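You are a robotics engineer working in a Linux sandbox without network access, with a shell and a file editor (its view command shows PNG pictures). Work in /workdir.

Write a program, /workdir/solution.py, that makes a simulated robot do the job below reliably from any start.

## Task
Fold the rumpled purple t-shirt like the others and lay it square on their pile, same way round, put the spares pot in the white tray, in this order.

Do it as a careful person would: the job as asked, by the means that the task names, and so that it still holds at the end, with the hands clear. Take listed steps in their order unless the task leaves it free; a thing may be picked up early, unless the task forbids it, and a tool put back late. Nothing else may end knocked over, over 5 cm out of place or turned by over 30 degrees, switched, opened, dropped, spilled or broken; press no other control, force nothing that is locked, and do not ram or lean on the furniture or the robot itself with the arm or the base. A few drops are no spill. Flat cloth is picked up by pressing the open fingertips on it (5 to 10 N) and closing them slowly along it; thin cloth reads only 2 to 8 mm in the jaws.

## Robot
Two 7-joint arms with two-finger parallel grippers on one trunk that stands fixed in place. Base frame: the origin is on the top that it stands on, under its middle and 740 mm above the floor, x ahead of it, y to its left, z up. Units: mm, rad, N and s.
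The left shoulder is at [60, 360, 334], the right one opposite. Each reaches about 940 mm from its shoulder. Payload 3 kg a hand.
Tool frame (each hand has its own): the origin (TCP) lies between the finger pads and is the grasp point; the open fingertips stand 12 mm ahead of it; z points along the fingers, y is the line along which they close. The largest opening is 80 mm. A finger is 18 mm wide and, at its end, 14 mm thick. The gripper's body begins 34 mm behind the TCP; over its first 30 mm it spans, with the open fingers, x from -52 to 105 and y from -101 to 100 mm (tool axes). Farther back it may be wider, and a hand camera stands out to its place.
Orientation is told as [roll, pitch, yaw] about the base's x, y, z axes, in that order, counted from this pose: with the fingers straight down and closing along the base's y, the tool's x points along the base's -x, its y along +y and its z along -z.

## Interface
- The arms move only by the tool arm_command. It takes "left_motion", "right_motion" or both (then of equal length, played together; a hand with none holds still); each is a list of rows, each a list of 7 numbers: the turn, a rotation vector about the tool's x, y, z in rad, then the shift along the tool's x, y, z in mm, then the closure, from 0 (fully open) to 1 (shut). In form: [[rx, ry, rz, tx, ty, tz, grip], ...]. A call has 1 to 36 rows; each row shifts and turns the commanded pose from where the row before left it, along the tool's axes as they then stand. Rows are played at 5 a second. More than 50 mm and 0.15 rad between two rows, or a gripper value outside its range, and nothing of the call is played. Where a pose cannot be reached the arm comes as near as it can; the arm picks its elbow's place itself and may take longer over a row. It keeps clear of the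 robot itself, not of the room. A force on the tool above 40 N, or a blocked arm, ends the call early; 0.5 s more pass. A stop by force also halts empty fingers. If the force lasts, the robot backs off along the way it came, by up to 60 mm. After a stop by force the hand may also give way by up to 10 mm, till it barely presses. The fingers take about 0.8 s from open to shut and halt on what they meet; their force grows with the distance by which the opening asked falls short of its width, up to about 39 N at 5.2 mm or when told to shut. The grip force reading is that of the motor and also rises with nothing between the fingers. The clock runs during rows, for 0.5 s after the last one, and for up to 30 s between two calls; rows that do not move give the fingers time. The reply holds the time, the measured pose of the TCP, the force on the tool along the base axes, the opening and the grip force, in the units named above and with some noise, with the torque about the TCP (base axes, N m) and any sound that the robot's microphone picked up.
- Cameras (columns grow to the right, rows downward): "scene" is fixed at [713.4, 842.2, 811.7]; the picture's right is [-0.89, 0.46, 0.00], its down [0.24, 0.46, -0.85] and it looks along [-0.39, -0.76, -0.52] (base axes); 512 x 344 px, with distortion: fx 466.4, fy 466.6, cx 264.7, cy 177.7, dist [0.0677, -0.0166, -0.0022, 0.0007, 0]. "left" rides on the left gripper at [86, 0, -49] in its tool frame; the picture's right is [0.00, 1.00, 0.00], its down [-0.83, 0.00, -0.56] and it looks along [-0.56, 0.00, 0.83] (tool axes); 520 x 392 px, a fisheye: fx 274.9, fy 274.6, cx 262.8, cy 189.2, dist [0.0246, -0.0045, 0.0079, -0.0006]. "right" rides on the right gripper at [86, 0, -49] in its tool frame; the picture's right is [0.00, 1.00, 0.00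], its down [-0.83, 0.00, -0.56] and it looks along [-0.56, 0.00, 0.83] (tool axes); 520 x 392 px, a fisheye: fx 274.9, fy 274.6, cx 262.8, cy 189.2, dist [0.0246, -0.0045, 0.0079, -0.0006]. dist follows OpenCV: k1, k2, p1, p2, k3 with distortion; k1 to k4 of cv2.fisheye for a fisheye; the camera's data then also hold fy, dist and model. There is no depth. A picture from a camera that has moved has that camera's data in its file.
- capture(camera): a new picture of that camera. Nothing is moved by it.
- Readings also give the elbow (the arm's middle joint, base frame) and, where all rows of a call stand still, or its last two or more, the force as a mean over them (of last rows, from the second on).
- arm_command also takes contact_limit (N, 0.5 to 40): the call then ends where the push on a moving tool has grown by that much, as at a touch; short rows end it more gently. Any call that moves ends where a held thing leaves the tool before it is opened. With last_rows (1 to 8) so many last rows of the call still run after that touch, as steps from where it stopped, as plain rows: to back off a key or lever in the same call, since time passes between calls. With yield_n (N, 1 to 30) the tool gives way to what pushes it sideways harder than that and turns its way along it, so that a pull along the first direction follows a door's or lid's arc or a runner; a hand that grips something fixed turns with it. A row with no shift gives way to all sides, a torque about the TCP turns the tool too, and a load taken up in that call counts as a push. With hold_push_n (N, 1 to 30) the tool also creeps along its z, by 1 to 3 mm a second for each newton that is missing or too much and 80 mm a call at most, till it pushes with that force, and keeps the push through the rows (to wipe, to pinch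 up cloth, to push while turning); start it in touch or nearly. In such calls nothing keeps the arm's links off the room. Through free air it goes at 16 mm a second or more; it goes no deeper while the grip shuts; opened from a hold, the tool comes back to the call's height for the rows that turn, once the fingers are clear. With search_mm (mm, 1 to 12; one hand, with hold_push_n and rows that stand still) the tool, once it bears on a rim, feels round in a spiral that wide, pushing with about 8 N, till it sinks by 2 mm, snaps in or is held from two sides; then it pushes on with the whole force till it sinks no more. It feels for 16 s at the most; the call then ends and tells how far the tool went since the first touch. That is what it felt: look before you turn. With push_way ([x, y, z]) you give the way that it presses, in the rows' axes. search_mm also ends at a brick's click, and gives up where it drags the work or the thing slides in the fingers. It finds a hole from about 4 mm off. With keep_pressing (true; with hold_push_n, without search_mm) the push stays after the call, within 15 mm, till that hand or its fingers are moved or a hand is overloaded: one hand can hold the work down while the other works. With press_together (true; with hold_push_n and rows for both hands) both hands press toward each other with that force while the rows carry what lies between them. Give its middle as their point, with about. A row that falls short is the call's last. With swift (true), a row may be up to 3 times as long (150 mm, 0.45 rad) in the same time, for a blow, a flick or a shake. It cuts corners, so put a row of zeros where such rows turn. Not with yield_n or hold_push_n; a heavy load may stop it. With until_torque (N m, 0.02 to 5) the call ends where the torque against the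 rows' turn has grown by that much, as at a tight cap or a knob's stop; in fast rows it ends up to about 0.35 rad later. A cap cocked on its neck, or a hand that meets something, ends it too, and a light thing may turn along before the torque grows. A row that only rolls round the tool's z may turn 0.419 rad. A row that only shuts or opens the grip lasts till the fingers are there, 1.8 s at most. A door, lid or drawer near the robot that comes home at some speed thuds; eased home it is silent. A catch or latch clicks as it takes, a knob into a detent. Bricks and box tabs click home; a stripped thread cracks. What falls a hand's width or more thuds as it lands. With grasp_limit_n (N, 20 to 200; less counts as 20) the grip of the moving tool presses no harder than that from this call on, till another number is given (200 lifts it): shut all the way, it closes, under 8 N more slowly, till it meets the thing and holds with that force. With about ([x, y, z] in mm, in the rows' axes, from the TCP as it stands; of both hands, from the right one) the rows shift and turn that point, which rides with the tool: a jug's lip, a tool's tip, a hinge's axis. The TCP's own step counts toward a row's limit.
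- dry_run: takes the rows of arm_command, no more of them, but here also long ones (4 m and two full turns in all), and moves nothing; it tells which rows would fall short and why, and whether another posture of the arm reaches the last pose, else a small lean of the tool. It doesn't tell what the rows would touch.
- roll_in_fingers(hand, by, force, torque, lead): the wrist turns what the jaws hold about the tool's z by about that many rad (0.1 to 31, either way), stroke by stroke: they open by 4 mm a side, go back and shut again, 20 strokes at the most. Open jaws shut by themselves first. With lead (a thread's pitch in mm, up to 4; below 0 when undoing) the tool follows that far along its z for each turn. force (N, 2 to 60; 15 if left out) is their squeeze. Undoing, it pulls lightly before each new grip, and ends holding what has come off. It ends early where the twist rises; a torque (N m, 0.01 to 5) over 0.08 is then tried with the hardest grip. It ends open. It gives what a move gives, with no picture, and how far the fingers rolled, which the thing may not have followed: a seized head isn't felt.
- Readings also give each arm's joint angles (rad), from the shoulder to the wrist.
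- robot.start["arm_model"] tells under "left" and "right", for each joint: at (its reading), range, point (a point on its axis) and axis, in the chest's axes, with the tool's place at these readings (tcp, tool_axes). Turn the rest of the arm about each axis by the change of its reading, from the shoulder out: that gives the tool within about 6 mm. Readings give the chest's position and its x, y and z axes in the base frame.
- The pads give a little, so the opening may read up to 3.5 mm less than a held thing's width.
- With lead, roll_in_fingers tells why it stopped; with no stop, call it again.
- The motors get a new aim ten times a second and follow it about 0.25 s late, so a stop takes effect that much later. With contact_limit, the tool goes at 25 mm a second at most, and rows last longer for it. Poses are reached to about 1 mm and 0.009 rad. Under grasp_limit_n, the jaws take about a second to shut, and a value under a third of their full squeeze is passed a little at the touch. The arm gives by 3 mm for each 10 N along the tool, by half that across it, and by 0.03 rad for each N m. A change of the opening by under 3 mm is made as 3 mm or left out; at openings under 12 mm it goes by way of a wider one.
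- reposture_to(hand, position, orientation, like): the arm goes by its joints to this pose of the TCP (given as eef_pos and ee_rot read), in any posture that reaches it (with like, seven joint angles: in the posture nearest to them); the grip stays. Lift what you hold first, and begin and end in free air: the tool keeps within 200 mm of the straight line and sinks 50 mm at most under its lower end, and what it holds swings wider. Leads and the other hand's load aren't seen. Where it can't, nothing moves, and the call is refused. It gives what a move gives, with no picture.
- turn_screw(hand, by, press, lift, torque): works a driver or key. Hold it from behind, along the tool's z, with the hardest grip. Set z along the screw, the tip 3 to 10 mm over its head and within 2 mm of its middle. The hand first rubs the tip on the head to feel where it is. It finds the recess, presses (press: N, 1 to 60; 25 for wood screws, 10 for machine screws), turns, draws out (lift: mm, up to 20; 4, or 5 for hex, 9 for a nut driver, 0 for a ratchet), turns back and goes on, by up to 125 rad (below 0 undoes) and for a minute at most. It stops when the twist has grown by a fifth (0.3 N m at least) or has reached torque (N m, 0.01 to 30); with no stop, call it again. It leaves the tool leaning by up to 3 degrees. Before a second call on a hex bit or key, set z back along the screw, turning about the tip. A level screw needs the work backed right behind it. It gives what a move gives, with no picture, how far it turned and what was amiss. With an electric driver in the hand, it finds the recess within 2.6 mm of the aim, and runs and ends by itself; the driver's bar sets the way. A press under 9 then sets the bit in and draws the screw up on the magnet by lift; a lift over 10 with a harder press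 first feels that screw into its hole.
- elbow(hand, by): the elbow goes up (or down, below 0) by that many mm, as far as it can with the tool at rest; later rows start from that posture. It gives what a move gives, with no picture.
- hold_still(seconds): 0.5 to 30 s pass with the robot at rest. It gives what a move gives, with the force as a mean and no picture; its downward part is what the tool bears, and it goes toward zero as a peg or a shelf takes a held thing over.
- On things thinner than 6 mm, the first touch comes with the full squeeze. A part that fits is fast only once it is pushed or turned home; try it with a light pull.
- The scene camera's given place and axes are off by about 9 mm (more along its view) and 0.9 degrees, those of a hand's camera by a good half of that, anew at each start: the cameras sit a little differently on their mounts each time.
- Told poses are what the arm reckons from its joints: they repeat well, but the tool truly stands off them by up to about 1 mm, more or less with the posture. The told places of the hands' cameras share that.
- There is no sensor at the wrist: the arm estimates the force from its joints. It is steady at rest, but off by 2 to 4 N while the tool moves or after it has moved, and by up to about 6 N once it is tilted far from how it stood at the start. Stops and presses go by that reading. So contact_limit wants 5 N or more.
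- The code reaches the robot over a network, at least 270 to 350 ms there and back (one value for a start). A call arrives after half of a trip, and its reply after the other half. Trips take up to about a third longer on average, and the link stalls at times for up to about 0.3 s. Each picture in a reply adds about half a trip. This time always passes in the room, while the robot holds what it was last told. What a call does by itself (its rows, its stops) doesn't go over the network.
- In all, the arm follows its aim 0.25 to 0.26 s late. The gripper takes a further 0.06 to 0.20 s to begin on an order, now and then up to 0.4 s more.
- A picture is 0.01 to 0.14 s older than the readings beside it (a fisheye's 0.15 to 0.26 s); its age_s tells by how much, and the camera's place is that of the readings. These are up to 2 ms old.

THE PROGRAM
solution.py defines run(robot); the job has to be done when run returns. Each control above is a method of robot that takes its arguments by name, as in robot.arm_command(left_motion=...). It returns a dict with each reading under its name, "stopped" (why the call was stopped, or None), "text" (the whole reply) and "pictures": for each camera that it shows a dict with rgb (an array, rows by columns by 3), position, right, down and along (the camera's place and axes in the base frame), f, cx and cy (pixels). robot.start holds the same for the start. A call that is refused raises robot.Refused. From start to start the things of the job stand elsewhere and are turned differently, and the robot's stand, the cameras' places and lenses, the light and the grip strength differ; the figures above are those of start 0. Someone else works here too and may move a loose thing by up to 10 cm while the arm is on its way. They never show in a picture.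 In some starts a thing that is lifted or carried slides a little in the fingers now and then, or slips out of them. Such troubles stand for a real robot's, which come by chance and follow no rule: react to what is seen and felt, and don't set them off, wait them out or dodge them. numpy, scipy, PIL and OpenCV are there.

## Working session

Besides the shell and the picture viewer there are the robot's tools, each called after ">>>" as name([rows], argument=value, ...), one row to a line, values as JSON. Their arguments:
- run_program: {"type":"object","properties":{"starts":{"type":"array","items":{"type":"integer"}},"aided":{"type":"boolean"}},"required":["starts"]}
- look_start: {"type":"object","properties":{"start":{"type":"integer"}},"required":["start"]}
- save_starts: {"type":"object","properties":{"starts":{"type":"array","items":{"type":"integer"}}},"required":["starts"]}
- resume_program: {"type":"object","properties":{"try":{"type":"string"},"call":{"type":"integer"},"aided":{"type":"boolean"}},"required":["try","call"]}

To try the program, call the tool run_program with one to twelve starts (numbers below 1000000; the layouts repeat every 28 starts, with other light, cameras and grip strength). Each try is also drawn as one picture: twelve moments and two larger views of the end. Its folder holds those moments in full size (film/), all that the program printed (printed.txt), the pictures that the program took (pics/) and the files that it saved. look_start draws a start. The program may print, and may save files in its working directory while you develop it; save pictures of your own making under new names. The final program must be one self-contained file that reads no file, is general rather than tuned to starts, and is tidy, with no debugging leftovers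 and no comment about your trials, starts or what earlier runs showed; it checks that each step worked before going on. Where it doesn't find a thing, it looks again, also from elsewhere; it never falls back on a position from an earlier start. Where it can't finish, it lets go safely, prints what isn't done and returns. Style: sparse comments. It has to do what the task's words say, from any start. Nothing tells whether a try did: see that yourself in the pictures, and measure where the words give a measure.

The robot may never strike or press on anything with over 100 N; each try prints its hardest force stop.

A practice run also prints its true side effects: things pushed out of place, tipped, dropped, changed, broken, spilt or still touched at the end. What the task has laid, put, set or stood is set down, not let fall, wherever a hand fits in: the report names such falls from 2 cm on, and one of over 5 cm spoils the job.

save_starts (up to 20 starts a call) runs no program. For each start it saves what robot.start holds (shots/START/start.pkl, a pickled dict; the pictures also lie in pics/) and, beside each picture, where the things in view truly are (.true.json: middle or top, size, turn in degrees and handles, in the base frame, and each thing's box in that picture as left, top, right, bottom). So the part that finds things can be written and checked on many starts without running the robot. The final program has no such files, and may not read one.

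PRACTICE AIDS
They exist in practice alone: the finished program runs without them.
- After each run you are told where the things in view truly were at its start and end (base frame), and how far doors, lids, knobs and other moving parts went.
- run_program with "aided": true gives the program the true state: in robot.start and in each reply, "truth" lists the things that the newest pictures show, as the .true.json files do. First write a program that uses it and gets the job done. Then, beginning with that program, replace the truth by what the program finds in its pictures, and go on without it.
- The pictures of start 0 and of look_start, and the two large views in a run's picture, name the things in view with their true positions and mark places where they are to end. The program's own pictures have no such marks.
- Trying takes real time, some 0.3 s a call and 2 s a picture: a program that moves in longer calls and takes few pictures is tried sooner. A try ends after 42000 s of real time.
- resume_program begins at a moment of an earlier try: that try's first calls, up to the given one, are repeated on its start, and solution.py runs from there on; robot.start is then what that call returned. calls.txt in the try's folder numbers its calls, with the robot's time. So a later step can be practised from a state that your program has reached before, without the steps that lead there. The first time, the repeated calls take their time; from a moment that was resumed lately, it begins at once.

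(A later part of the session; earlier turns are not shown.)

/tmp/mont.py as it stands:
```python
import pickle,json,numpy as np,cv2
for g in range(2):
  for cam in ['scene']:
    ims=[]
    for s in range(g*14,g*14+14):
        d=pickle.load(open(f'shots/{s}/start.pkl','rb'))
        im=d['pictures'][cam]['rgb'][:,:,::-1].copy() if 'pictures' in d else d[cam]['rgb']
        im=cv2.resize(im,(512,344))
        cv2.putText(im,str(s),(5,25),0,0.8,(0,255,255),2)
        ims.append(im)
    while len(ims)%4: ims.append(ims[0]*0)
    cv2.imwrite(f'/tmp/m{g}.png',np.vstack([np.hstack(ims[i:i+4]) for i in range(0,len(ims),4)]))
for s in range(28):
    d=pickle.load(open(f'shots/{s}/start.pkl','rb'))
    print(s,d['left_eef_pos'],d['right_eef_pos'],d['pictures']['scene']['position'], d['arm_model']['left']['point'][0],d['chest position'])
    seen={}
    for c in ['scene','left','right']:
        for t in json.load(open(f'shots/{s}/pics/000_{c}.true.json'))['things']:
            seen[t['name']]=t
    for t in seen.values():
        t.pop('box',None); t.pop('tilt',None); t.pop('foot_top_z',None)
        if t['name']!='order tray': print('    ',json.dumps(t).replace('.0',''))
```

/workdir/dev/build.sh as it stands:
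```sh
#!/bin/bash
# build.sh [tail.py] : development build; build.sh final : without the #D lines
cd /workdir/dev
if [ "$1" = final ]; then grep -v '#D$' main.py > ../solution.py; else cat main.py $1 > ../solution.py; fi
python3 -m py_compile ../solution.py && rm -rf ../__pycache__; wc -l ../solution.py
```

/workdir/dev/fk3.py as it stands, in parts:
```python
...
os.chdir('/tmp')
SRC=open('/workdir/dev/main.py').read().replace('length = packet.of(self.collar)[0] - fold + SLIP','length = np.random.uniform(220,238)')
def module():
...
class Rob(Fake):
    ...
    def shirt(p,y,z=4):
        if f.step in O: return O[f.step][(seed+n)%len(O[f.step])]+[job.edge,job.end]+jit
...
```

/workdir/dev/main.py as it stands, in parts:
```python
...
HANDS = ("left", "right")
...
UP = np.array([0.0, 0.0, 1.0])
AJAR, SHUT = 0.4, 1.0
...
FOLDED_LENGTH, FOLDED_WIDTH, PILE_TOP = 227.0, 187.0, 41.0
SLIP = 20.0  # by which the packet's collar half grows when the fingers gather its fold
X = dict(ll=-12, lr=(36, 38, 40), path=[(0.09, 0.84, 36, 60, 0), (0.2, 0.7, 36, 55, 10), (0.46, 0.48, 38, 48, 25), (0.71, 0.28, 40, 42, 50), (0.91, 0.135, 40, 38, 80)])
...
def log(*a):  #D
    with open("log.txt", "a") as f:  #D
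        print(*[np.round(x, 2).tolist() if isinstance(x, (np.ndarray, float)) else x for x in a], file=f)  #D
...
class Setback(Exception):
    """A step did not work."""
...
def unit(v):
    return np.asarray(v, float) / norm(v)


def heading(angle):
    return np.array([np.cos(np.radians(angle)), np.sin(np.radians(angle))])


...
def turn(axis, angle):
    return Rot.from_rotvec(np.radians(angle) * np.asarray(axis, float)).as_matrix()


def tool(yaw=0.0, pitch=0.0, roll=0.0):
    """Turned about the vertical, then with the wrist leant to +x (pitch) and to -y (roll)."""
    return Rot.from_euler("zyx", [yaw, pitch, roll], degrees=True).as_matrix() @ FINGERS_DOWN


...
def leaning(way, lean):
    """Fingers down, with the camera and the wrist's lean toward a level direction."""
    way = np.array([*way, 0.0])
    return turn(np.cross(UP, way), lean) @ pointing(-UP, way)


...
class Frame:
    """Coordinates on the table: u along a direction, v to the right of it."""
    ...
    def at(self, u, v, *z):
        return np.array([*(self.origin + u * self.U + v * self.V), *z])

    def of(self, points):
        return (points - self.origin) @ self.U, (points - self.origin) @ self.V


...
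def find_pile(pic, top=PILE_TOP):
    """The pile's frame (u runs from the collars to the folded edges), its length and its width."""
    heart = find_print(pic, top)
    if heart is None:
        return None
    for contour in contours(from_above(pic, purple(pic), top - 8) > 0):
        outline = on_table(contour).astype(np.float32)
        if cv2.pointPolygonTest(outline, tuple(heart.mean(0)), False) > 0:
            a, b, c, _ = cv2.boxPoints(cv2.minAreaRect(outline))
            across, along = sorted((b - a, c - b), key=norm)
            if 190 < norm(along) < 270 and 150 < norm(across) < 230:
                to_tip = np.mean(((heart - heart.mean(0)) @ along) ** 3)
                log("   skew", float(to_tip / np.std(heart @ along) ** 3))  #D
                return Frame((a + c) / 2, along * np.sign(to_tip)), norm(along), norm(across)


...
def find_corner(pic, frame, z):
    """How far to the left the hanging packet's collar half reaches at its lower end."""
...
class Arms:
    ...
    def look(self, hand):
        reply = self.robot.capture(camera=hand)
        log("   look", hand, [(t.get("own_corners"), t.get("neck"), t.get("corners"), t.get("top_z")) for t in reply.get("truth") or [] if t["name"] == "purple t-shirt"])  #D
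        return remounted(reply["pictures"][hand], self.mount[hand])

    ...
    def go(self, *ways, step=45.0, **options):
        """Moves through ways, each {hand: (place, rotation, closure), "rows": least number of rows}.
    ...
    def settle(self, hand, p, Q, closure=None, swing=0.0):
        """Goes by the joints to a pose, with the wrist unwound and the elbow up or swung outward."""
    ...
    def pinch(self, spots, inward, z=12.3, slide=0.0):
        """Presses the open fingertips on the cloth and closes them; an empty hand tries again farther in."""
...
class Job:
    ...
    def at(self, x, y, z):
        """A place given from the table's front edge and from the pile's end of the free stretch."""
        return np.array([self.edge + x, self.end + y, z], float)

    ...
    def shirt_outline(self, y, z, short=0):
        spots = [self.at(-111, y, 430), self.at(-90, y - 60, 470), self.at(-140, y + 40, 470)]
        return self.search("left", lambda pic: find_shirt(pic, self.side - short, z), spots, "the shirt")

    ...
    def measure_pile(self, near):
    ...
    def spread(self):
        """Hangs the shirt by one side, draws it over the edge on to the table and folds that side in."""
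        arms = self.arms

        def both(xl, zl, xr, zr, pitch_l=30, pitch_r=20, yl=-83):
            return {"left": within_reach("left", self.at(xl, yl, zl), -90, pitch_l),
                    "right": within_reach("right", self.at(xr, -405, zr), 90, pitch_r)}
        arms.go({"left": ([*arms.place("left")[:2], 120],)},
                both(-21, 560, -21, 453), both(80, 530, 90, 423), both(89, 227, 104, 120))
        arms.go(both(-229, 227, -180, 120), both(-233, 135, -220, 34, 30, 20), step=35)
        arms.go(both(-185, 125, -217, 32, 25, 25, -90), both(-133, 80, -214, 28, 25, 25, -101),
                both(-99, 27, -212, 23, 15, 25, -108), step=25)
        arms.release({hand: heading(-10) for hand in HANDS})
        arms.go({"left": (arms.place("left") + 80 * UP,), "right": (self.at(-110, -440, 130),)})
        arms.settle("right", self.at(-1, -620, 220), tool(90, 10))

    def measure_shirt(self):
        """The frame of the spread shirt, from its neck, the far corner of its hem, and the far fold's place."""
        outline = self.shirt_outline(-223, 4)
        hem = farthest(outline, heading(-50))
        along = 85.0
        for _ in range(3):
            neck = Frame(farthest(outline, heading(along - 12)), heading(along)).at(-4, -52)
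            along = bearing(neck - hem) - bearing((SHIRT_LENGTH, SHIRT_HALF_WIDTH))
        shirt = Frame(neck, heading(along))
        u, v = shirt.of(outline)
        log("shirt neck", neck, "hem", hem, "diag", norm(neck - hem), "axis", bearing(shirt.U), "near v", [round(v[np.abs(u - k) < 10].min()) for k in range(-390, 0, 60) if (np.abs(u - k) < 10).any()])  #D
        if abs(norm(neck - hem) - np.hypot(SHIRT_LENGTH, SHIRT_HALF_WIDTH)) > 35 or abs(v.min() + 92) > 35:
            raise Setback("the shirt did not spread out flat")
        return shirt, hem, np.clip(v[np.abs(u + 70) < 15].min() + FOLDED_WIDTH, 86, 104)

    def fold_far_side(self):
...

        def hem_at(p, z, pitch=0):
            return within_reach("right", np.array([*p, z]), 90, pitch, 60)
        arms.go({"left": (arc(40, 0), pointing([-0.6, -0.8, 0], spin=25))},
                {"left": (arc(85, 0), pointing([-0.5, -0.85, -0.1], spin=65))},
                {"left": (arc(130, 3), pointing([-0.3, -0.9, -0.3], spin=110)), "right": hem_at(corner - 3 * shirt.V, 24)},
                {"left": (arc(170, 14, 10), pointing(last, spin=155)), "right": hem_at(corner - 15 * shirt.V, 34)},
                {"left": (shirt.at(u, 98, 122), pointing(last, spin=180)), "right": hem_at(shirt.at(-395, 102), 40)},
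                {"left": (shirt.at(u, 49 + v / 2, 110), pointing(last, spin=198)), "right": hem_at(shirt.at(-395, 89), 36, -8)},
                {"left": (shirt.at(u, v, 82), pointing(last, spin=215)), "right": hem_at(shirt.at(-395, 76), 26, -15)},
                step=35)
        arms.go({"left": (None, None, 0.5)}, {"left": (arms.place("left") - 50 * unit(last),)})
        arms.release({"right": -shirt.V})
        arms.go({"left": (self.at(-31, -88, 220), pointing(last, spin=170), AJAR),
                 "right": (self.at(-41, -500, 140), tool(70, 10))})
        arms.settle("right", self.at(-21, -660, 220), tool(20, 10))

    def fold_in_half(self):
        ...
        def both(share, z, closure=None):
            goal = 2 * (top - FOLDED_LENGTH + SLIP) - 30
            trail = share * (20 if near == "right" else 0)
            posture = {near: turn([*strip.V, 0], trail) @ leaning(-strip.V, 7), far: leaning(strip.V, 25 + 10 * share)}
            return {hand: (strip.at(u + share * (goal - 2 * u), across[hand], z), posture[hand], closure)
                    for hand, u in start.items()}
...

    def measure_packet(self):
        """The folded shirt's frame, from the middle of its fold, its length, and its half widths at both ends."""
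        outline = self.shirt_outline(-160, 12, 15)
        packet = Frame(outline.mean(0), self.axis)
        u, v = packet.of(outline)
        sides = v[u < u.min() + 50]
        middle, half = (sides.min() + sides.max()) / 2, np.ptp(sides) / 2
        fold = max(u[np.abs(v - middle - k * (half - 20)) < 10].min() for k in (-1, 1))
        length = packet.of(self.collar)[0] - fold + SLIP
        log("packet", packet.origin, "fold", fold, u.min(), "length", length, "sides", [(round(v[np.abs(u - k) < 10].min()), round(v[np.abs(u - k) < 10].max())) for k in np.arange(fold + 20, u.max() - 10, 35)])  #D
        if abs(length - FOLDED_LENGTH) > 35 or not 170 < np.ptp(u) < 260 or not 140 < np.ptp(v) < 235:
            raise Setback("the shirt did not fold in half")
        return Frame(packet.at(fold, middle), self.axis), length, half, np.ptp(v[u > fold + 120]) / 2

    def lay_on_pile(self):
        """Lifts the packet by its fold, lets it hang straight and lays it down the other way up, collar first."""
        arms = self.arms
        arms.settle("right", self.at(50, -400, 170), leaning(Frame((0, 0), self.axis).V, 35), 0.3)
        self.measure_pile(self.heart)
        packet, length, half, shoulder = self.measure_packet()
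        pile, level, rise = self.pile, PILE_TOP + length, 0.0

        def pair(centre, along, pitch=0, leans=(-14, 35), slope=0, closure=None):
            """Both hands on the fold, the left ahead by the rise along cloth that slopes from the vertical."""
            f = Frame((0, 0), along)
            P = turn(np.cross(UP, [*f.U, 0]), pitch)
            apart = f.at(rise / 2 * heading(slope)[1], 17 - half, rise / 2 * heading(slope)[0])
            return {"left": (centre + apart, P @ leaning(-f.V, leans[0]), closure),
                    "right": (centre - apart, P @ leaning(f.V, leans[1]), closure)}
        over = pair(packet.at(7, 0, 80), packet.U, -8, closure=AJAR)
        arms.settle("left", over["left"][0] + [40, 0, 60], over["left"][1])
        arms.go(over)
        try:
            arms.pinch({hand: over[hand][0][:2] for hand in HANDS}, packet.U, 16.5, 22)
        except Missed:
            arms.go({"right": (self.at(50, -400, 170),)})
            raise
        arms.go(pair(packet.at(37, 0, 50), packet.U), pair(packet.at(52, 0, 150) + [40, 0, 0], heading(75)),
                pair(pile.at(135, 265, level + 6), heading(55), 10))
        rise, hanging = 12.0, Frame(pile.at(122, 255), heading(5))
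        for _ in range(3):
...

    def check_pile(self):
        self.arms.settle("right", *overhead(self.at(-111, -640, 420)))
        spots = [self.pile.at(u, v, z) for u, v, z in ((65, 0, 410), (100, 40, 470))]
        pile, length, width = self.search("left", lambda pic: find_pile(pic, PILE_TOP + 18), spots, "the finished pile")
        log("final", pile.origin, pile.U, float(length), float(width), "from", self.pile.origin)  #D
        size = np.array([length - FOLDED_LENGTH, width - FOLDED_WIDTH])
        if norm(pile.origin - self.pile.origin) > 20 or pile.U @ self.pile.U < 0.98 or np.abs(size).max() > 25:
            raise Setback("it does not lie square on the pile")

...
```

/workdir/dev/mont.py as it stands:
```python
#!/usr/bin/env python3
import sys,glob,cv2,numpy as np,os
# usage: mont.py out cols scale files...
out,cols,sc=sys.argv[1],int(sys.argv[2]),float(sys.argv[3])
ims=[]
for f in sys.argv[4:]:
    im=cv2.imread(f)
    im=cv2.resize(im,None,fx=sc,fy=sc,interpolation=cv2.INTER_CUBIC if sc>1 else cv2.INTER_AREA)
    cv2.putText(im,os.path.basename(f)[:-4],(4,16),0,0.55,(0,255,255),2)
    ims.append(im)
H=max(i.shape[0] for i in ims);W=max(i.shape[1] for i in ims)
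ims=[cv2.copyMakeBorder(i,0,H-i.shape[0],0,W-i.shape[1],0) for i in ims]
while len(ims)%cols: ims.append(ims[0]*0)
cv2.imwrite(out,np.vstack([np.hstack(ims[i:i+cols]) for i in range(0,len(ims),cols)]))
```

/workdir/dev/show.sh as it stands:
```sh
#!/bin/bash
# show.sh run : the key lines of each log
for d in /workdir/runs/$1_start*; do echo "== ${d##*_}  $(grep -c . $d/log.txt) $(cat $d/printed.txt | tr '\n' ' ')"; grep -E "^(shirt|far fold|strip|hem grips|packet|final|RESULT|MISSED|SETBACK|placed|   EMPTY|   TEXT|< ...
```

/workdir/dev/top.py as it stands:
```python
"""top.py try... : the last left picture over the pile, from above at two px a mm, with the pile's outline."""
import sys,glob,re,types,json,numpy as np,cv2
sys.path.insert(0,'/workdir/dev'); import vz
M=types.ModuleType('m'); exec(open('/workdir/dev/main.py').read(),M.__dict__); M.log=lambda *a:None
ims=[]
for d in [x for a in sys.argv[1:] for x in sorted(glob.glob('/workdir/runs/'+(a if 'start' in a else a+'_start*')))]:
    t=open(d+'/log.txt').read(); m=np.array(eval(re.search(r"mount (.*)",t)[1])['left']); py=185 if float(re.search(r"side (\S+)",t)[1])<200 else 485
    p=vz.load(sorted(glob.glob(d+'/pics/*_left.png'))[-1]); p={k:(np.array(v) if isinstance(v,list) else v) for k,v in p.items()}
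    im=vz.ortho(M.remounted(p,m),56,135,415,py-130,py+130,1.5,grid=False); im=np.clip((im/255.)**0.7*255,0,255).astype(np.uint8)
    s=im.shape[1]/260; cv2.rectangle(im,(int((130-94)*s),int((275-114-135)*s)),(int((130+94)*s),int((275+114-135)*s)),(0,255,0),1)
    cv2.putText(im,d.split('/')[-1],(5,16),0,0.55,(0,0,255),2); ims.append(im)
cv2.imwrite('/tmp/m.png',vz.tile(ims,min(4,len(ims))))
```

```bash
cd /workdir; d=$(ls -d runs/*_start21 | tail -1); cut -c1-200 $d/log.txt | sed -e 's/np.float64//g' | tail -n +14 | grep -v "^  r"; python3 dev/top.py 035_start21 ${d#runs/}; cp /tmp/m.png /tmp/t.png; python3 dev/mont.py /tmp/m.png 3 1.0 $(ls $d/pics/*scene.png | tail -n 6)
```

```text
  l n=11 t=204.6 [402.0, 307.5, 295.8] off [-0.41, -0.11, -0.08] w 6.7 F [-0.8, 1.3, -0.5] q [0.4, -0.4, -0.1, 2.6, -0.2, 1.3, -1.1]
   look left [([[427.0, 171.0, 93.0], [404.0, 286.0, 94.0], [414.0, 206.0, 136.0], [397.0, 278.0, 172.0]], [392.0, 224.0, 92.0], [[456.0, 156.0, 110.0], [439.0, 323.0, 112.0], [373.0, 299.0, 236.0], [
hang rise 12.0 corner 88.73 shoulder 98.37 half 91.73
  l n=5 t=206.9 [401.9, 307.6, 300.6] off [-0.51, -0.01, 0.07] w 6.7 F [0.3, 0.0, -2.4] q [0.4, -0.4, -0.1, 2.6, -0.2, 1.3, -1.1]
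   look left [([[423.0, 175.0, 89.0], [400.0, 290.0, 98.0], [412.0, 212.0, 138.0], [394.0, 280.0, 172.0]], [388.0, 233.0, 92.0], [[450.0, 156.0, 120.0], [438.0, 324.0, 117.0], [372.0, 300.0, 228.0], [
hang rise 21.29 corner 91.8 shoulder 98.37 half 91.73
  l n=5 t=209.2 [402.0, 307.7, 302.8] off [-0.41, 0.09, -0.22] w 6.7 F [-0.8, -0.1, -2.6] q [0.4, -0.4, -0.1, 2.6, -0.2, 1.3, -1.1]
   look left [([[423.0, 176.0, 86.0], [399.0, 291.0, 100.0], [411.0, 213.0, 139.0], [393.0, 280.0, 169.0]], [386.0, 237.0, 93.0], [[451.0, 161.0, 118.0], [438.0, 324.0, 119.0], [372.0, 301.0, 230.0], 
hang rise 26.29 corner 93.49 shoulder 98.37 half 91.73
  l n=10 t=213.2 [190.2, 556.0, 271.9] off [0.76, -0.46, -0.4] w 6.3 F [-3.3, 0.4, -0.1] q [0.1, -0.4, -0.5, 2.7, -0.7, 1.8, -1.8]
   PEEK [([[167.0, 412.0, 58.0], [170.0, 541.0, 77.0], [167.0, 461.0, 114.0], [164.0, 519.0, 130.0]], [147.0, 492.0, 77.0], [[206.0, 402.0, 251.0], [208.0, 578.0, 97.0], [158.0, 592.0, 119.0], [156.0,
  l n=1 t=215.5 [189.8, 556.2, 233.7] off [0.36, -0.26, -0.1] w 6.3 F [-1.3, 2.0, 1.2] q [0.1, -0.3, -0.6, 2.7, -0.7, 1.7, -1.7]
   PEEK [([[167.0, 410.0, 29.0], [164.0, 542.0, 39.0], [166.0, 461.0, 76.0], [162.0, 518.0, 92.0]], [146.0, 492.0, 39.0], [[199.0, 394.0, 56.0], [193.0, 586.0, 56.0], [147.0, 586.0, 76.0], [155.0, 388
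  l n=1 t=217.2 [215.6, 557.1, 203.5] off [0.36, -0.13, -0.16] w 6.3 F [-2.1, 2.5, 0.7] q [0.1, -0.2, -0.6, 2.7, -0.6, 1.5, -1.7]
   PEEK [([[172.0, 397.0, 15.0], [165.0, 547.0, 35.0], [172.0, 460.0, 49.0], [173.0, 518.0, 64.0]], [146.0, 490.0, 12.0], [[220.0, 395.0, 179.0], [216.0, 569.0, 205.0], [156.0, 585.0, 46.0], [150.0, 3
  l n=2 t=218.9 [274.3, 558.8, 155.3] off [0.21, -0.2, -0.27] w 6.3 F [-2.8, 2.4, -0.8] q [0.1, 0.0, -0.6, 2.6, -0.5, 1.3, -1.7]
   PEEK [([[172.0, 396.0, 15.0], [167.0, 549.0, 36.0], [169.0, 460.0, 44.0], [184.0, 518.0, 56.0]], [148.0, 488.0, 8.0], [[275.0, 570.0, 157.0], [156.0, 592.0, 29.0], [151.0, 389.0, 22.0], [272.0, 397
  l n=2 t=220.6 [332.1, 560.2, 109.0] off [0.05, -0.54, -0.33] w 6.3 F [-3.3, 1.7, 1.1] q [0.1, 0.2, -0.5, 2.5, -0.4, 1.1, -1.7]
   PEEK [([[165.0, 393.0, 37.0], [176.0, 553.0, 43.0], [191.0, 460.0, 61.0], [212.0, 521.0, 50.0]], [154.0, 490.0, 33.0], [[332.0, 572.0, 111.0], [171.0, 595.0, 54.0], [158.0, 391.0, 53.0], [320.0, 39
  l n=2 t=222.3 [377.9, 561.8, 72.0] off [0.22, -0.31, -0.16] w 6.3 F [-5.1, 1.8, 1.8] q [0.1, 0.4, -0.5, 2.4, -0.3, 1.0, -1.8]
   PEEK [([[186.0, 400.0, 50.0], [203.0, 556.0, 52.0], [225.0, 459.0, 61.0], [242.0, 523.0, 49.0]], [181.0, 488.0, 43.0], [[378.0, 573.0, 73.0], [202.0, 596.0, 56.0], [188.0, 392.0, 68.0], [360.0, 399
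  l n=9 t=230.1 [439.8, 523.9, 220.2] off [-0.41, -0.33, 0.2] w 36.3 F [-1.9, 3.7, 0.1] q [0.2, 0.1, -0.5, 2.2, -0.1, 1.4, -1.5]
  l settle t=237.1 [388.0, 485.9, 321.3] q [-0.3, -0.2, -0.0, 2.3, -0.2, 1.6, -0.2] dev 0.01 None
  l n=1 t=238.3 [388.0, 486.3, 321.2] off [-0.2, -0.04, -0.09] w 48.5 F [-0.5, 3.4, 0.9] q [-0.3, -0.2, -0.0, 2.3, -0.2, 1.6, -0.2]
   look left [([[188.0, 398.0, 50.0], [204.0, 554.0, 52.0], [226.0, 458.0, 60.0], [244.0, 522.0, 49.0]], [182.0, 487.0, 43.0], [[391.0, 569.0, 65.0], [203.0, 595.0, 55.0], [190.0, 390.0, 66.0], [375.0
   skew 0.29
final [286.67, 489.46] [1.0, -0.02] 219.96 211.73 from [279.33, 484.39]
```

View /tmp/t.png

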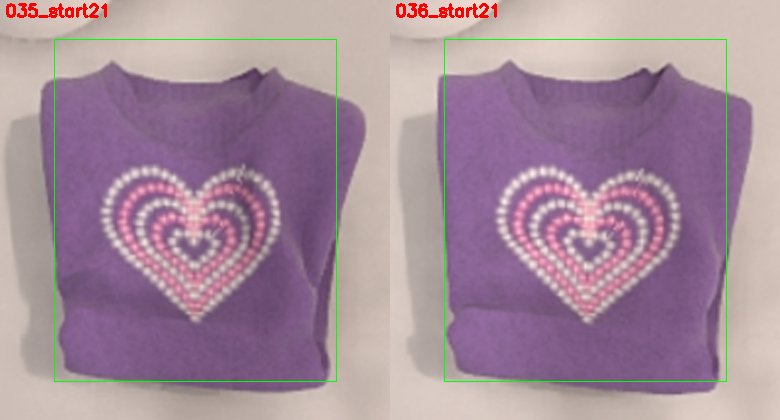

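```bash
cd /workdir; for r in 028_start25 029_start3 029_start21 031_start21 035_start21 036_start21; do grep "look left" runs/$r/log.txt | tail -1 | cut -c1-260; done; python3 - <<'E'
import cv2,glob,numpy as np
ims=[]
for r in ('029_start21','031_start21','035_start21','036_start21'):
    im=cv2.imread(sorted(glob.glob(f'/workdir/runs/{r}/film/*.png'))[-1]); print(im.shape)
    h,w=im.shape[:2]; ims.append(cv2.resize(im[int(h*.33):int(h*.66),int(w*.66):int(w*.97)],None,fx=2.4*512/w,fy=2.4*512/w,interpolation=cv2.INTER_CUBIC))
cv2.imwrite('/tmp/m.png',(np.hstack(ims)/255.)**.7*255)
E
```

```text
   look left [([[213.0, 406.0, 51.0], [209.0, 533.0, 43.0], [220.0, 451.0, 59.0], [222.0, 505.0, 47.0]], [153.0, 507.0, 32.0])]
   look left [([[203.0, 420.0, 43.0], [203.0, 513.0, 49.0], [233.0, 442.0, 60.0], [250.0, 520.0, 56.0]], [179.0, 469.0, 43.0], [[385.0, 556.0, 67.0], [210.0, 574.0, 48.0], [188.0, 380.0, 53.0], [385.0, 400.0, 69.0]], 88.0)]
   look left [([[200.0, 408.0, 46.0], [193.0, 519.0, 51.0], [243.0, 453.0, 63.0], [257.0, 512.0, 59.0]], [185.0, 455.0, 43.0], [[392.0, 403.0, 66.0], [380.0, 570.0, 69.0], [204.0, 573.0, 52.0], [205.0, 367.0, 49.0]], 86.0)]
   look left [([[193.0, 402.0, 51.0], [186.0, 512.0, 43.0], [213.0, 447.0, 50.0], [248.0, 513.0, 51.0]], [176.0, 451.0, 43.0], [[387.0, 402.0, 62.0], [369.0, 570.0, 60.0], [186.0, 571.0, 57.0], [198.0, 365.0, 45.0]], 81.0)]
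   look left [([[190.0, 405.0, 52.0], [192.0, 538.0, 47.0], [221.0, 459.0, 56.0], [239.0, 513.0, 50.0]], [183.0, 483.0, 43.0], [[388.0, 568.0, 66.0], [206.0, 590.0, 61.0], [193.0, 384.0, 59.0], [376.0, 400.0, 64.0]], 77.0)]
   look left [([[188.0, 398.0, 50.0], [204.0, 554.0, 52.0], [226.0, 458.0, 60.0], [244.0, 522.0, 49.0]], [182.0, 487.0, 43.0], [[391.0, 569.0, 65.0], [203.0, 595.0, 55.0], [190.0, 390.0, 66.0], [375.0, 400.0, 63.0]], 78.0)]
(400, 640, 3)
(400, 640, 3)
(400, 640, 3)
(400, 640, 3)[ WARN:0@0.041] global loadsave.cpp:1063 imwrite_ Unsupported depth image for selected encoder is fallbacked to CV_8U.
```

View /tmp/m.png

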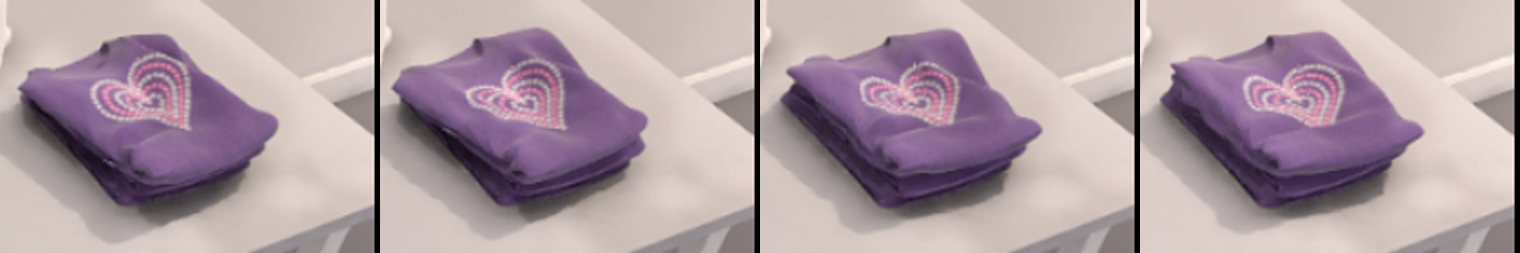

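```bash
cd /workdir/dev; python3 - <<'E'
t=open('main.py').read()
def rep(a,b):
    global t
    assert t.count(a)==1,(a,t.count(a)); t=t.replace(a,b)
a=t.index('    def measure_packet(self):'); b=t.index('    def check_pile(self):')
new='''    def measure_packet(self):
        """The folded shirt's frame, from the middle of its fold, and its outline in that frame."""
        outline = self.shirt_outline(-160, 12, 15)
        packet = Frame(outline.mean(0), self.axis)
        u, v = packet.of(outline)
        sides = v[u < u.min() + 50]
        middle = (sides.min() + sides.max()) / 2
        packet = Frame(packet.at(u[np.abs(v - middle) < 60].min(), middle), self.axis)
        u, v = packet.of(outline)
        log("packet", packet.origin, "length", packet.of(self.collar)[0] + SLIP, "extent", u.min(), u.max(), "sides", [(round(v[np.abs(u - k) < 10].min()), round(v[np.abs(u - k) < 10].max())) for k in np.arange(20, u.max() - 10, 35)])  #D
        return packet, u, v

    def lay_on_pile(self):
        """Lifts the packet by its fold, lets it hang straight and lays it down the other way up, collar first."""
        arms = self.arms
        arms.settle("right", self.at(50, -400, 170), leaning(Frame((0, 0), self.axis).V, 35), 0.3)
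        self.measure_pile(self.heart)
        packet, u, v = self.measure_packet()
        length, spread = packet.of(self.collar)[0] + SLIP, np.ptp(v[u < 50]) / 2 - 17
        if abs(length - FOLDED_LENGTH) > 35 or not 170 < np.ptp(u) < 260 or not 140 < np.ptp(v) < 235:
            raise Setback("the shirt did not fold in half")
        bite = {"left": u[np.abs(v + spread) < 10].min() + 6, "right": u[np.abs(v - spread) < 10].min()}
        middle, lead = (bite["left"] + bite["right"]) / 2, bite["left"] - bite["right"]
        pile, level = self.pile, PILE_TOP + length

        def pair(centre, along, pitch=0, lead=0, slope=0, leans=(-13, 35), closure=None):
            """Both hands on the fold, the left leading along cloth that slopes from the vertical."""
            f = Frame((0, 0), along)
            P = turn(np.cross(UP, [*f.U, 0]), pitch)
            up, ahead = lead / 2 * heading(slope)
            apart = f.at(ahead, -spread, up)
            return {"left": (centre + apart, P @ leaning(-f.V, leans[0]), closure),
                    "right": (centre - apart, P @ leaning(f.V, leans[1]), closure)}
        over = pair(packet.at(middle, 0, 80), packet.U, -8, lead, 90, closure=AJAR)
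        arms.settle("left", over["left"][0] + [40, 0, 60], over["left"][1])
        arms.go(over)
        try:
            arms.pinch({hand: over[hand][0][:2] for hand in HANDS}, packet.U, 16.5, 22)
        except Missed:
            arms.go({"right": (self.at(50, -400, 170),)})
            raise
        rise, hanging = 18 - lead, Frame(pile.at(122, 255), heading(5))
        arms.go(pair(packet.at(middle + 30, 0, 50), packet.U, 0, lead, 90),
                pair(packet.at(55, 0, 150) + [40, 0, 0], heading(75)),
                pair(pile.at(135, 265, level + 6), heading(55), 10, rise))
        for _ in range(2):
            arms.go(pair(hanging.at(0, 0, level + 35), hanging.U, 10, rise), {"rows": 4})
            corner = find_corner(arms.look("left"), hanging, level + 35 - 190)
            short = 0 if corner is None else np.ptp(v[u > 120]) / 2 - 7 - corner
            log("hang lead", lead, "rise", rise, "corner", corner, "short", short, "spread", spread)  #D
            rise = np.clip(rise + 1.5 * short, -25, 35)
            if abs(short) < 5:
                break

        def laying(share, height, pitch, slope, lean, closure=None):
            centre = pile.at((share - 0.5) * length, 0, PILE_TOP + height * length)
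            return pair(centre, pile.U, pitch, rise, slope, (-12, lean), closure)
        arms.go(pair(pile.at(52, 85, level + 35), pile.U, 35, rise), laying(0.38, 1.11, 50, 0, 36),
                laying(0.11, 1.02, 60, 0, 36))
        arms.go(laying(0.11, 0.87, 60, 0, 36), laying(0.25, 0.74, 55, 10, 36), laying(0.53, 0.49, 48, 30, 38),
                laying(0.76, 0.28, 42, 50, 40), laying(0.885, 0.13, 38, 80, 40))
        arms.go({hand: (None, None, 0.55) for hand in HANDS}, laying(1.06, 0.3, 35, 80, 45),
                {"right": (pile.at(152, 285, 220),), "left": (pile.at(162, -35, 220), tool(-70, 35))})

'''
t=t[:a]+new+t[b:]
import re
t=re.sub(r'X = dict\(.*\n','',t)
rep('SLIP = 20.0  # by which','SLIP = 14.0  # by which')
rep('goal = 2 * (top - FOLDED_LENGTH + SLIP) - 30','goal = 2 * (top - FOLDED_LENGTH) - 8')
rep('both(-133, 80, -214, 28, 25, 25, -101),\n                both(-99, 27, -212, 23, 15, 25, -108)','both(-126, 80, -214, 28, 25, 25, -101),\n                both(-87, 27, -212, 23, 15, 25, -108)')
rep('np.clip(v[np.abs(u + 70) < 15].min() + FOLDED_WIDTH, 86, 104)','np.clip(v[np.abs(u + 70) < 15].min() + FOLDED_WIDTH - 12, 81, 96)')
rep('hem_at(shirt.at(-395, 89), 36, -8)','hem_at(shirt.at(-395, 85), 36, -8)')
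rep('hem_at(shirt.at(-395, 76), 26, -15)','hem_at(shirt.at(-395, 68), 26, -15)')
rep('''            across, along = sorted((b - a, c - b), key=norm)
''','''            across, along = sorted((b - a, c - b), key=lambda side: abs(np.mean(((heart - heart.mean(0)) @ unit(side)) ** 3)))
''')
rep('''                log("   skew", float(to_tip / np.std(heart @ along) ** 3))  #D''','''                log("   skew", float(to_tip / np.std(heart @ along) ** 3), float(np.mean(((heart - heart.mean(0)) @ across) ** 3) / np.std(heart @ across) ** 3))  #D''')
open('main.py','w').write(t)
t=open('fk3.py').read()
t=t.replace("'length = packet.of(self.collar)[0] - fold + SLIP','length = np.random.uniform(220,238)'","'packet.of(self.collar)[0] + SLIP,','np.random.uniform(220,238),'")
open('fk3.py','w').write(t)
E
grep -h skew ../runs/02[5-9]*/log.txt | awk '{print $2}' | sort -n | uniq -c | tr '\n' ' '; python3 fk3.py 0 3 21 25 4 14 24 27; ./build.sh
```

```text
      2 0.24       1 0.32      20 0.33       3 0.34       1 0.35 A survey r:back=-26(s3 c1) r:side=10(s21 c2)
A lay_diagonal l:back=9(s3 c17)
A spread l:back=15(s3 c23)
A fold_far_side l:pile:cam=1(s3 c35)
A fold_in_half arms:S2-B=46(s3 c45)
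A lay_on_pile arms:B2-B=-3(s3 c58) l:j3=4(s3 c58) l:j4=4(s3 c55) r:table:cam=0(s25 c54)
B hang arms:B-S1=2(s14 c10)
B lay_diagonal arms:box-B=39(s24 c18)
B take_sleeve arms:h0-B=23(s24 c19)
B spread arms:B-B=48(s14 c22)
B fold_far_side l:pile:cam=4(s14 c35)
B fold_in_half arms:B-S1=17(s24 c42)
B lay_on_pile arms:B-B=9(s24 c59)
1031 ../solution.py
```

>>> run_program(starts=[24,4,14,27,20,23], aided=true)

```text
start 24: the program ran to its end; ended at 192 s after 88 calls; force stops 1, the hardest at 48 N; side effects: none; picture: runs/037_start24/film.png
truly, at the start (base frame, mm): purple t-shirt middle [278.0, -185.0, 22.0], its own corners (two of the hem, then the upper outer ends) [[334.0, -183.0, 3.0], [272.0, -189.0, 2.0], [272.0, -115.0, 1.0], [274.0, -308.0, 2.0]], the middle of its top edge [222.0, -199.0, 2.0], 22% lying open; spares pot middle [211.0, -659.0, 17.0], turned 98.0 degrees; order tray top [289.0, -513.0, 4.0], turned 70.0 degrees; white tray middle [289.0, -513.0, 11.0], turned 70.0 degrees
truly, at the end (base frame, mm): purple t-shirt middle [336.0, -136.0, 9.0], its own corners (two of the hem, then the upper outer ends) [[365.0, -344.0, 25.0], [273.0, -364.0, 7.0], [404.0, -25.0, 13.0], [287.0, -14.0, 22.0]], the middle of its top edge [361.0, 48.0, 2.0], 48% lying open; spares pot middle [287.0, -514.0, 21.0], turned 99.0 degrees; order tray top [289.0, -513.0, 4.0], turned 70.0 degrees; white tray middle [289.0, -513.0, 11.0], turned 70.0 degrees; folded purple t-shirt middle [275.0, 185.0, 31.0], turned 91.0 degrees; folded purple t-shirt middle [265.0, 181.0, 10.0], turned 89.0 degrees
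Not done: folding the shirt on to the pile, because a move ended early (out of reach).

start 4: the program ran to its end; ended at 200 s after 90 calls; force stops 0; side effects: none; picture: runs/037_start4/film.png
truly, at the start (base frame, mm): purple t-shirt middle [252.0, -136.0, 22.0], its own corners (two of the hem, then the upper outer ends) [[303.0, -112.0, 3.0], [248.0, -142.0, 2.0], [219.0, -74.0, 1.0], [297.0, -250.0, 2.0]], the middle of its top edge [207.0, -171.0, 2.0], 22% lying open; spares pot middle [251.0, -412.0, 17.0], turned -67.0 degrees; order tray top [132.0, -645.0, 4.0], turned 135.0 degrees; white tray middle [132.0, -645.0, 11.0], turned 135.0 degrees
truly, at the end (base frame, mm): purple t-shirt middle [333.0, -122.0, 8.0], its own corners (two of the hem, then the upper outer ends) [[365.0, -337.0, 22.0], [270.0, -348.0, 14.0], [398.0, -27.0, 12.0], [292.0, -11.0, 14.0]], the middle of its top edge [342.0, 69.0, 2.0], 49% lying open; spares pot middle [129.0, -646.0, 21.0], turned -67.0 degrees; order tray top [132.0, -645.0, 4.0], turned 135.0 degrees; white tray middle [132.0, -645.0, 11.0], turned 135.0 degrees; folded purple t-shirt middle [275.0, 185.0, 31.0], turned 91.0 degrees; folded purple t-shirt middle [265.0, 181.0, 10.0], turned 89.0 degrees
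Not done: folding the shirt on to the pile, because a move ended early (out of reach).

start 14: the program ran to its end; ended at 197 s after 88 calls; force stops 0; side effects: none; picture: runs/037_start14/film.png
truly, at the start (base frame, mm): purple t-shirt middle [300.0, -230.0, 22.0], its own corners (two of the hem, then the upper outer ends) [[355.0, -222.0, 3.0], [295.0, -234.0, 2.0], [286.0, -161.0, 1.0], [310.0, -352.0, 2.0]], the middle of its top edge [246.0, -251.0, 2.0], 22% lying open; spares pot middle [153.0, -620.0, 17.0], turned 41.0 degrees; order tray top [336.0, -552.0, 4.0], turned 117.0 degrees; white tray middle [336.0, -552.0, 11.0], turned 117.0 degrees
truly, at the end (base frame, mm): purple t-shirt middle [341.0, -131.0, 9.0], its own corners (two of the hem, then the upper outer ends) [[379.0, -336.0, 15.0], [289.0, -356.0, 11.0], [407.0, -27.0, 9.0], [283.0, -17.0, 25.0]], the middle of its top edge [364.0, 55.0, 2.0], 49% lying open; spares pot middle [333.0, -554.0, 21.0], turned 41.0 degrees; order tray top [336.0, -552.0, 4.0], turned 117.0 degrees; white tray middle [336.0, -552.0, 11.0], turned 117.0 degrees; folded purple t-shirt middle [275.0, 185.0, 31.0], turned 91.0 degrees; folded purple t-shirt middle [265.0, 181.0, 10.0], turned 89.0 degrees
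Not done: folding the shirt on to the pile, because a move ended early (out of reach).

start 27: the program ran to its end; ended at 272 s after 115 calls; force stops 0; side effects: none; picture: runs/037_start27/film.png
truly, at the start (base frame, mm): purple t-shirt middle [306.0, 72.0, 22.0], its own corners (two of the hem, then the upper outer ends) [[361.0, 72.0, 3.0], [300.0, 68.0, 2.0], [302.0, 142.0, 1.0], [297.0, -51.0, 2.0]], the middle of its top edge [249.0, 59.0, 2.0], 22% lying open; spares pot middle [245.0, -368.0, 17.0], turned -82.0 degrees; order tray top [205.0, -147.0, 4.0], turned 155.0 degrees; white tray middle [205.0, -147.0, 11.0], turned 155.0 degrees
truly, at the end (base frame, mm): purple t-shirt middle [275.0, 478.0, 54.0], its own corners (two of the hem, then the upper outer ends) [[178.0, 400.0, 48.0], [194.0, 555.0, 47.0], [229.0, 434.0, 58.0], [215.0, 502.0, 51.0]], the middle of its top edge [165.0, 468.0, 43.0], 29% lying open; spares pot middle [201.0, -148.0, 21.0], turned -81.0 degrees; order tray top [205.0, -147.0, 4.0], turned 155.0 degrees; white tray middle [205.0, -147.0, 11.0], turned 155.0 degrees; folded purple t-shirt middle [276.0, 485.0, 31.0], turned 91.0 degrees; folded purple t-shirt middle [266.0, 481.0, 10.0], turned 88.0 degrees
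Not done: folding the shirt on to the pile, because it does not lie square on the pile.

start 20: the program ran to its end; ended at 223 s after 92 calls; force stops 0; side effects: none; picture: runs/037_start20/film.png
truly, at the start (base frame, mm): purple t-shirt middle [286.0, 78.0, 22.0], its own corners (two of the hem, then the upper outer ends) [[340.0, 92.0, 3.0], [281.0, 73.0, 2.0], [265.0, 145.0, 1.0], [309.0, -43.0, 2.0]], the middle of its top edge [235.0, 52.0, 2.0], 22% lying open; spares pot middle [288.0, -369.0, 17.0], turned 28.0 degrees; order tray top [178.0, -149.0, 4.0], turned 20.0 degrees
truly, at the end (base frame, mm): purple t-shirt middle [348.0, 262.0, 14.0], its own corners (two of the hem, then the upper outer ends) [[407.0, 368.0, 7.0], [330.0, 231.0, 30.0], [396.0, 278.0, 8.0], [307.0, 298.0, 15.0]], the middle of its top edge [350.0, 386.0, 2.0], 27% lying open; spares pot middle [176.0, -152.0, 21.0], turned 39.0 degrees; order tray top [178.0, -149.0, 4.0], turned 20.0 degrees; white tray middle [178.0, -149.0, 11.0], turned 20.0 degrees; folded purple t-shirt middle [275.0, 485.0, 31.0], turned 91.0 degrees; folded purple t-shirt middle [265.0, 481.0, 10.0], turned 89.0 degrees
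Not done: folding the shirt on to the pile, because a move ended early (out of reach).

start 23: the program ran to its end; ended at 261 s after 115 calls; force stops 0; side effects: none; picture: runs/037_start23/film.png
truly, at the start (base frame, mm): purple t-shirt middle [216.0, 87.0, 22.0], its own corners (two of the hem, then the upper outer ends) [[269.0, 103.0, 3.0], [211.0, 82.0, 2.0], [192.0, 153.0, 1.0], [244.0, -33.0, 2.0]], the middle of its top edge [165.0, 59.0, 2.0], 22% lying open; spares pot middle [146.0, -230.0, 17.0], turned 54.0 degrees; order tray top [189.0, -124.0, 4.0], turned 172.0 degrees; white tray middle [189.0, -124.0, 11.0], turned 172.0 degrees
truly, at the end (base frame, mm): purple t-shirt middle [275.0, 480.0, 55.0], its own corners (two of the hem, then the upper outer ends) [[189.0, 417.0, 45.0], [183.0, 533.0, 53.0], [215.0, 451.0, 66.0], [227.0, 515.0, 59.0]], the middle of its top edge [173.0, 460.0, 43.0], 27% lying open; spares pot middle [188.0, -128.0, 21.0], turned 14.0 degrees; order tray top [189.0, -124.0, 4.0], turned 172.0 degrees; white tray middle [189.0, -124.0, 11.0], turned 172.0 degrees; folded purple t-shirt middle [277.0, 485.0, 31.0], turned 91.0 degrees; folded purple t-shirt middle [267.0, 481.0, 10.0], turned 88.0 degrees
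Not done: folding the shirt on to the pile, because it does not lie square on the pile.
```

```bash
cd /workdir; sed -i 's/packet|final/packet|hang lead|final/' dev/show.sh; sed -i "s/| tr '\\\\n' ' ')\"/| tr '\\\\n' ' ' | cut -c1-300)\"/" dev/show.sh; dev/show.sh 037; python3 dev/fin.py 037
```

```text
== start14  141 Not done: folding the shirt on to the pile, because a move ended early (out of reach). 
shirt neck [371.9, 74.4] hem [457.0, -377.0] diag 459.3 axis 81.8 near v [-97, -98, -96, -89, -88, -96, -99]
far fold 81.0 release -110.6 -43.1
strip [329.3, -304.5] 85.0 hem -43.5 -60.1 top 381.0 sides [(-94, 95), (-96, 95), (-95, 88), (-90, 86), (-81, 86), (-89, 89), (-90, 91)]
hem grips {'left': (-68.5), 'right': (74.5)} {'left': (-45.3), 'right': (-27.1)}
   TEXT out of reach ["left hand out of reach, approached as far as the arm can: row 6 (row 6: the arm would meet the robot's body; short by 19.0 mm and 0.0 rad)"]
RESULT FAILED folding the shirt on to the pile a move ended early (out of reach)
   TEXT out of reach ["left hand out of reach, approached as far as the arm can: row 2 (row 2: the arm would meet the robot's body; short by 32.0 mm and 0.0 rad)"]
   TEXT stopped in row 6 (right hand): the force on the tool changed by as much as was asked; the commanded pose now lies on the row's line, as far along as the tool got ["stopped in row 6 (
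placed at [336.4, -553.8, 28.4]
RESULT done stowing the pot
== start20  149 Not done: folding the shirt on to the pile, because a move ended early (out of reach). 
shirt neck [370.8, 386.4] hem [476.0, -38.0] diag 437.2 axis 85.1 near v [-113, -113, -111, -106, -104, -105, -103]
far fold 81.0 release -90.4 -26.3
strip [342.2, 16.5] 87.8 hem -43.9 -60.0 top 372.1 sides [(-101, 102), (-102, 103), (-101, 99), (-96, 95), (-93, 92), (-93, 93), (-90, 91)]
hem grips {'right': (-75.9), 'left': (81.8)} {'left': (-27.6), 'right': (-43.4)}
   TEXT out of reach ["right hand out of reach, approached as far as the arm can: row 2 (row 2: the arm would meet the robot's body; short by 33.0 mm and 0.0 rad)"]
RESULT FAILED folding the shirt on to the pile a move ended early (out of reach)
   TEXT stopped in row 4 (right hand): the arm was blocked (forearm on something outside); the commanded pose is now the measured one ['the right forearm leant on something, up to 117 N', 'h
   TEXT stopped in row 6 (right hand): the force on the tool changed by as much as was asked; the commanded pose now lies on the row's line, as far along as the tool got ['hardest press of b
placed at [176.3, -152.9, 29.1]
RESULT done stowing the pot
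== start23  186 Not done: folding the shirt on to the pile, because it does not lie square on the pile. 
shirt neck [374.0, 381.7] hem [446.0, -62.0] diag 449.5 axis 80.4 near v [-95, -96, -95, -90, -88, -96, -99]
far fold 81.0 release -108.7 -45.7
strip [320.1, 8.9] 83.1 hem -41.8 -60.1 top 377.4 sides [(-89, 87), (-91, 90), (-91, 89), (-89, 89), (-83, 86), (-90, 89), (-91, 92)]
hem grips {'right': (-63.3), 'left': (69.3)} {'left': (-25.3), 'right': (-43.5)}
packet [341.0, 178.8] length 220.2 extent -0.2 203.7 sides [(-93, 93), (-91, 90), (-89, 89), (-89, 90), (-89, 91)]
hang lead 8.0 rise 9.9 corner 104.9 short -20.8 spread 75.7
hang lead 8.0 rise -21.3 corner 84.6 short -0.5 spread 75.7
final [277.9, 483.2] [0.9, 0.1] 223.7 216.8 from [278.0, 484.9]
RESULT FAILED folding the shirt on to the pile it does not lie square on the pile
   TEXT stopped in row 6 (right hand): the force on the tool changed by as much as was asked; the commanded pose now lies on the row's line, as far along as the tool got ["stopped in row 6 (
placed at [190.0, -128.1, 30.3]
RESULT done stowing the pot
== start24  141 Not done: folding the shirt on to the pile, because a move ended early (out of reach). 
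shirt neck [366.0, 63.1] hem [443.0, -380.0] diag 449.7 axis 81.0 near v [-96, -94, -88, -83, -81, -94, -94]
   TEXT stopped in row 10 (right hand): the force on the tool passed its limit at 48 N (the readings are from after the stop); the commanded pose is now the measured one ['stops so far: 1, t
far fold 81.0 release -98.0 -49.9
strip [316.4, -313.2] 83.3 hem -40.8 -60.0 top 380.2 sides [(-95, 95), (-94, 91), (-89, 87), (-85, 85), (-79, 87), (-88, 90), (-90, 92)]
hem grips {'left': (-68.2), 'right': (74.4)} {'left': (-40.7), 'right': (-24.0)}
   TEXT out of reach ['left hand out of reach, approached as far as the arm can: row 3 (row 3: the arm would meet the other arm; short by 10.0 mm and 0.0 rad)', 'stops so far: 1, the hardest
RESULT FAILED folding the shirt on to the pile a move ended early (out of reach)
   TEXT stopped in row 6 (right hand): the force on the tool changed by as much as was asked; the commanded pose now lies on the row's line, as far along as the tool got ['stops so far: 1, t
placed at [290.6, -514.2, 28.3]
RESULT done stowing the pot
== start27  187 Not done: folding the shirt on to the pile, because it does not lie square on the pile. 
shirt neck [356.8, 380.2] hem [449.0, -55.0] diag 444.8 axis 83.1 near v [-96, -96, -94, -85, -81, -89, -87]
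far fold 86.3 release -105.6 -46.2
strip [317.4, 7.6] 83.7 hem -43.0 -59.7 top 376.0 sides [(-89, 86), (-91, 90), (-91, 91), (-86, 89), (-82, 88), (-90, 89), (-87, 90)]
hem grips {'right': (-63.7), 'left': (69.7)} {'left': (-25.4), 'right': (-44.9)}
packet [334.4, 167.4] length 229.4 extent 0.0 210.7 sides [(-90, 90), (-89, 89), (-87, 90), (-91, 90), (-87, 91), (-88, 90)]
hang lead 5.2 rise 12.7 corner 99.0 short -15.3 spread 73.3
hang lead 5.2 rise -10.2 corner 84.1 short -0.4 spread 73.3
final [271.0, 481.9] [1.0, 0.0] 234.4 219.9 from [278.6, 483.0]
RESULT FAILED folding the shirt on to the pile it does not lie square on the pile
   TEXT stopped in row 6 (right hand): the force on the tool changed by as much as was asked; the commanded pose now lies on the row's line, as far along as the tool got ["stopped in row 6 (
placed at [203.3, -148.6, 29.1]
RESULT done stowing the pot
== start4  143 Not done: folding the shirt on to the pile, because a move ended early (out of reach). 
shirt neck [343.8, 77.3] hem [444.0, -357.0] diag 445.6 axis 84.1 near v [-86, -92, -88, -83, -76, -82, -82]
far fold 93.1 release -101.4 -30.3
strip [313.8, -294.4] 84.2 hem -42.7 -59.6 top 375.6 sides [(-82, 86), (-90, 90), (-90, 91), (-87, 88), (-83, 86), (-89, 89), (-88, 88)]
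hem grips {'left': (-62.4), 'right': (68.3)} {'left': (-34.4), 'right': (-23.2)}
   TEXT out of reach ['left hand out of reach, approached as far as the arm can: row 6 (row 6: the arm would meet the other arm; short by 12.0 mm and 0.0 rad)']
RESULT FAILED folding the shirt on to the pile a move ended early (out of reach)
   TEXT stopped in row 6 (right hand): the force on the tool changed by as much as was asked; the commanded pose now lies on the row's line, as far along as the tool got ["stopped in row 6 (
placed at [131.8, -646.0, 29.1]
RESULT done stowing the pot
```

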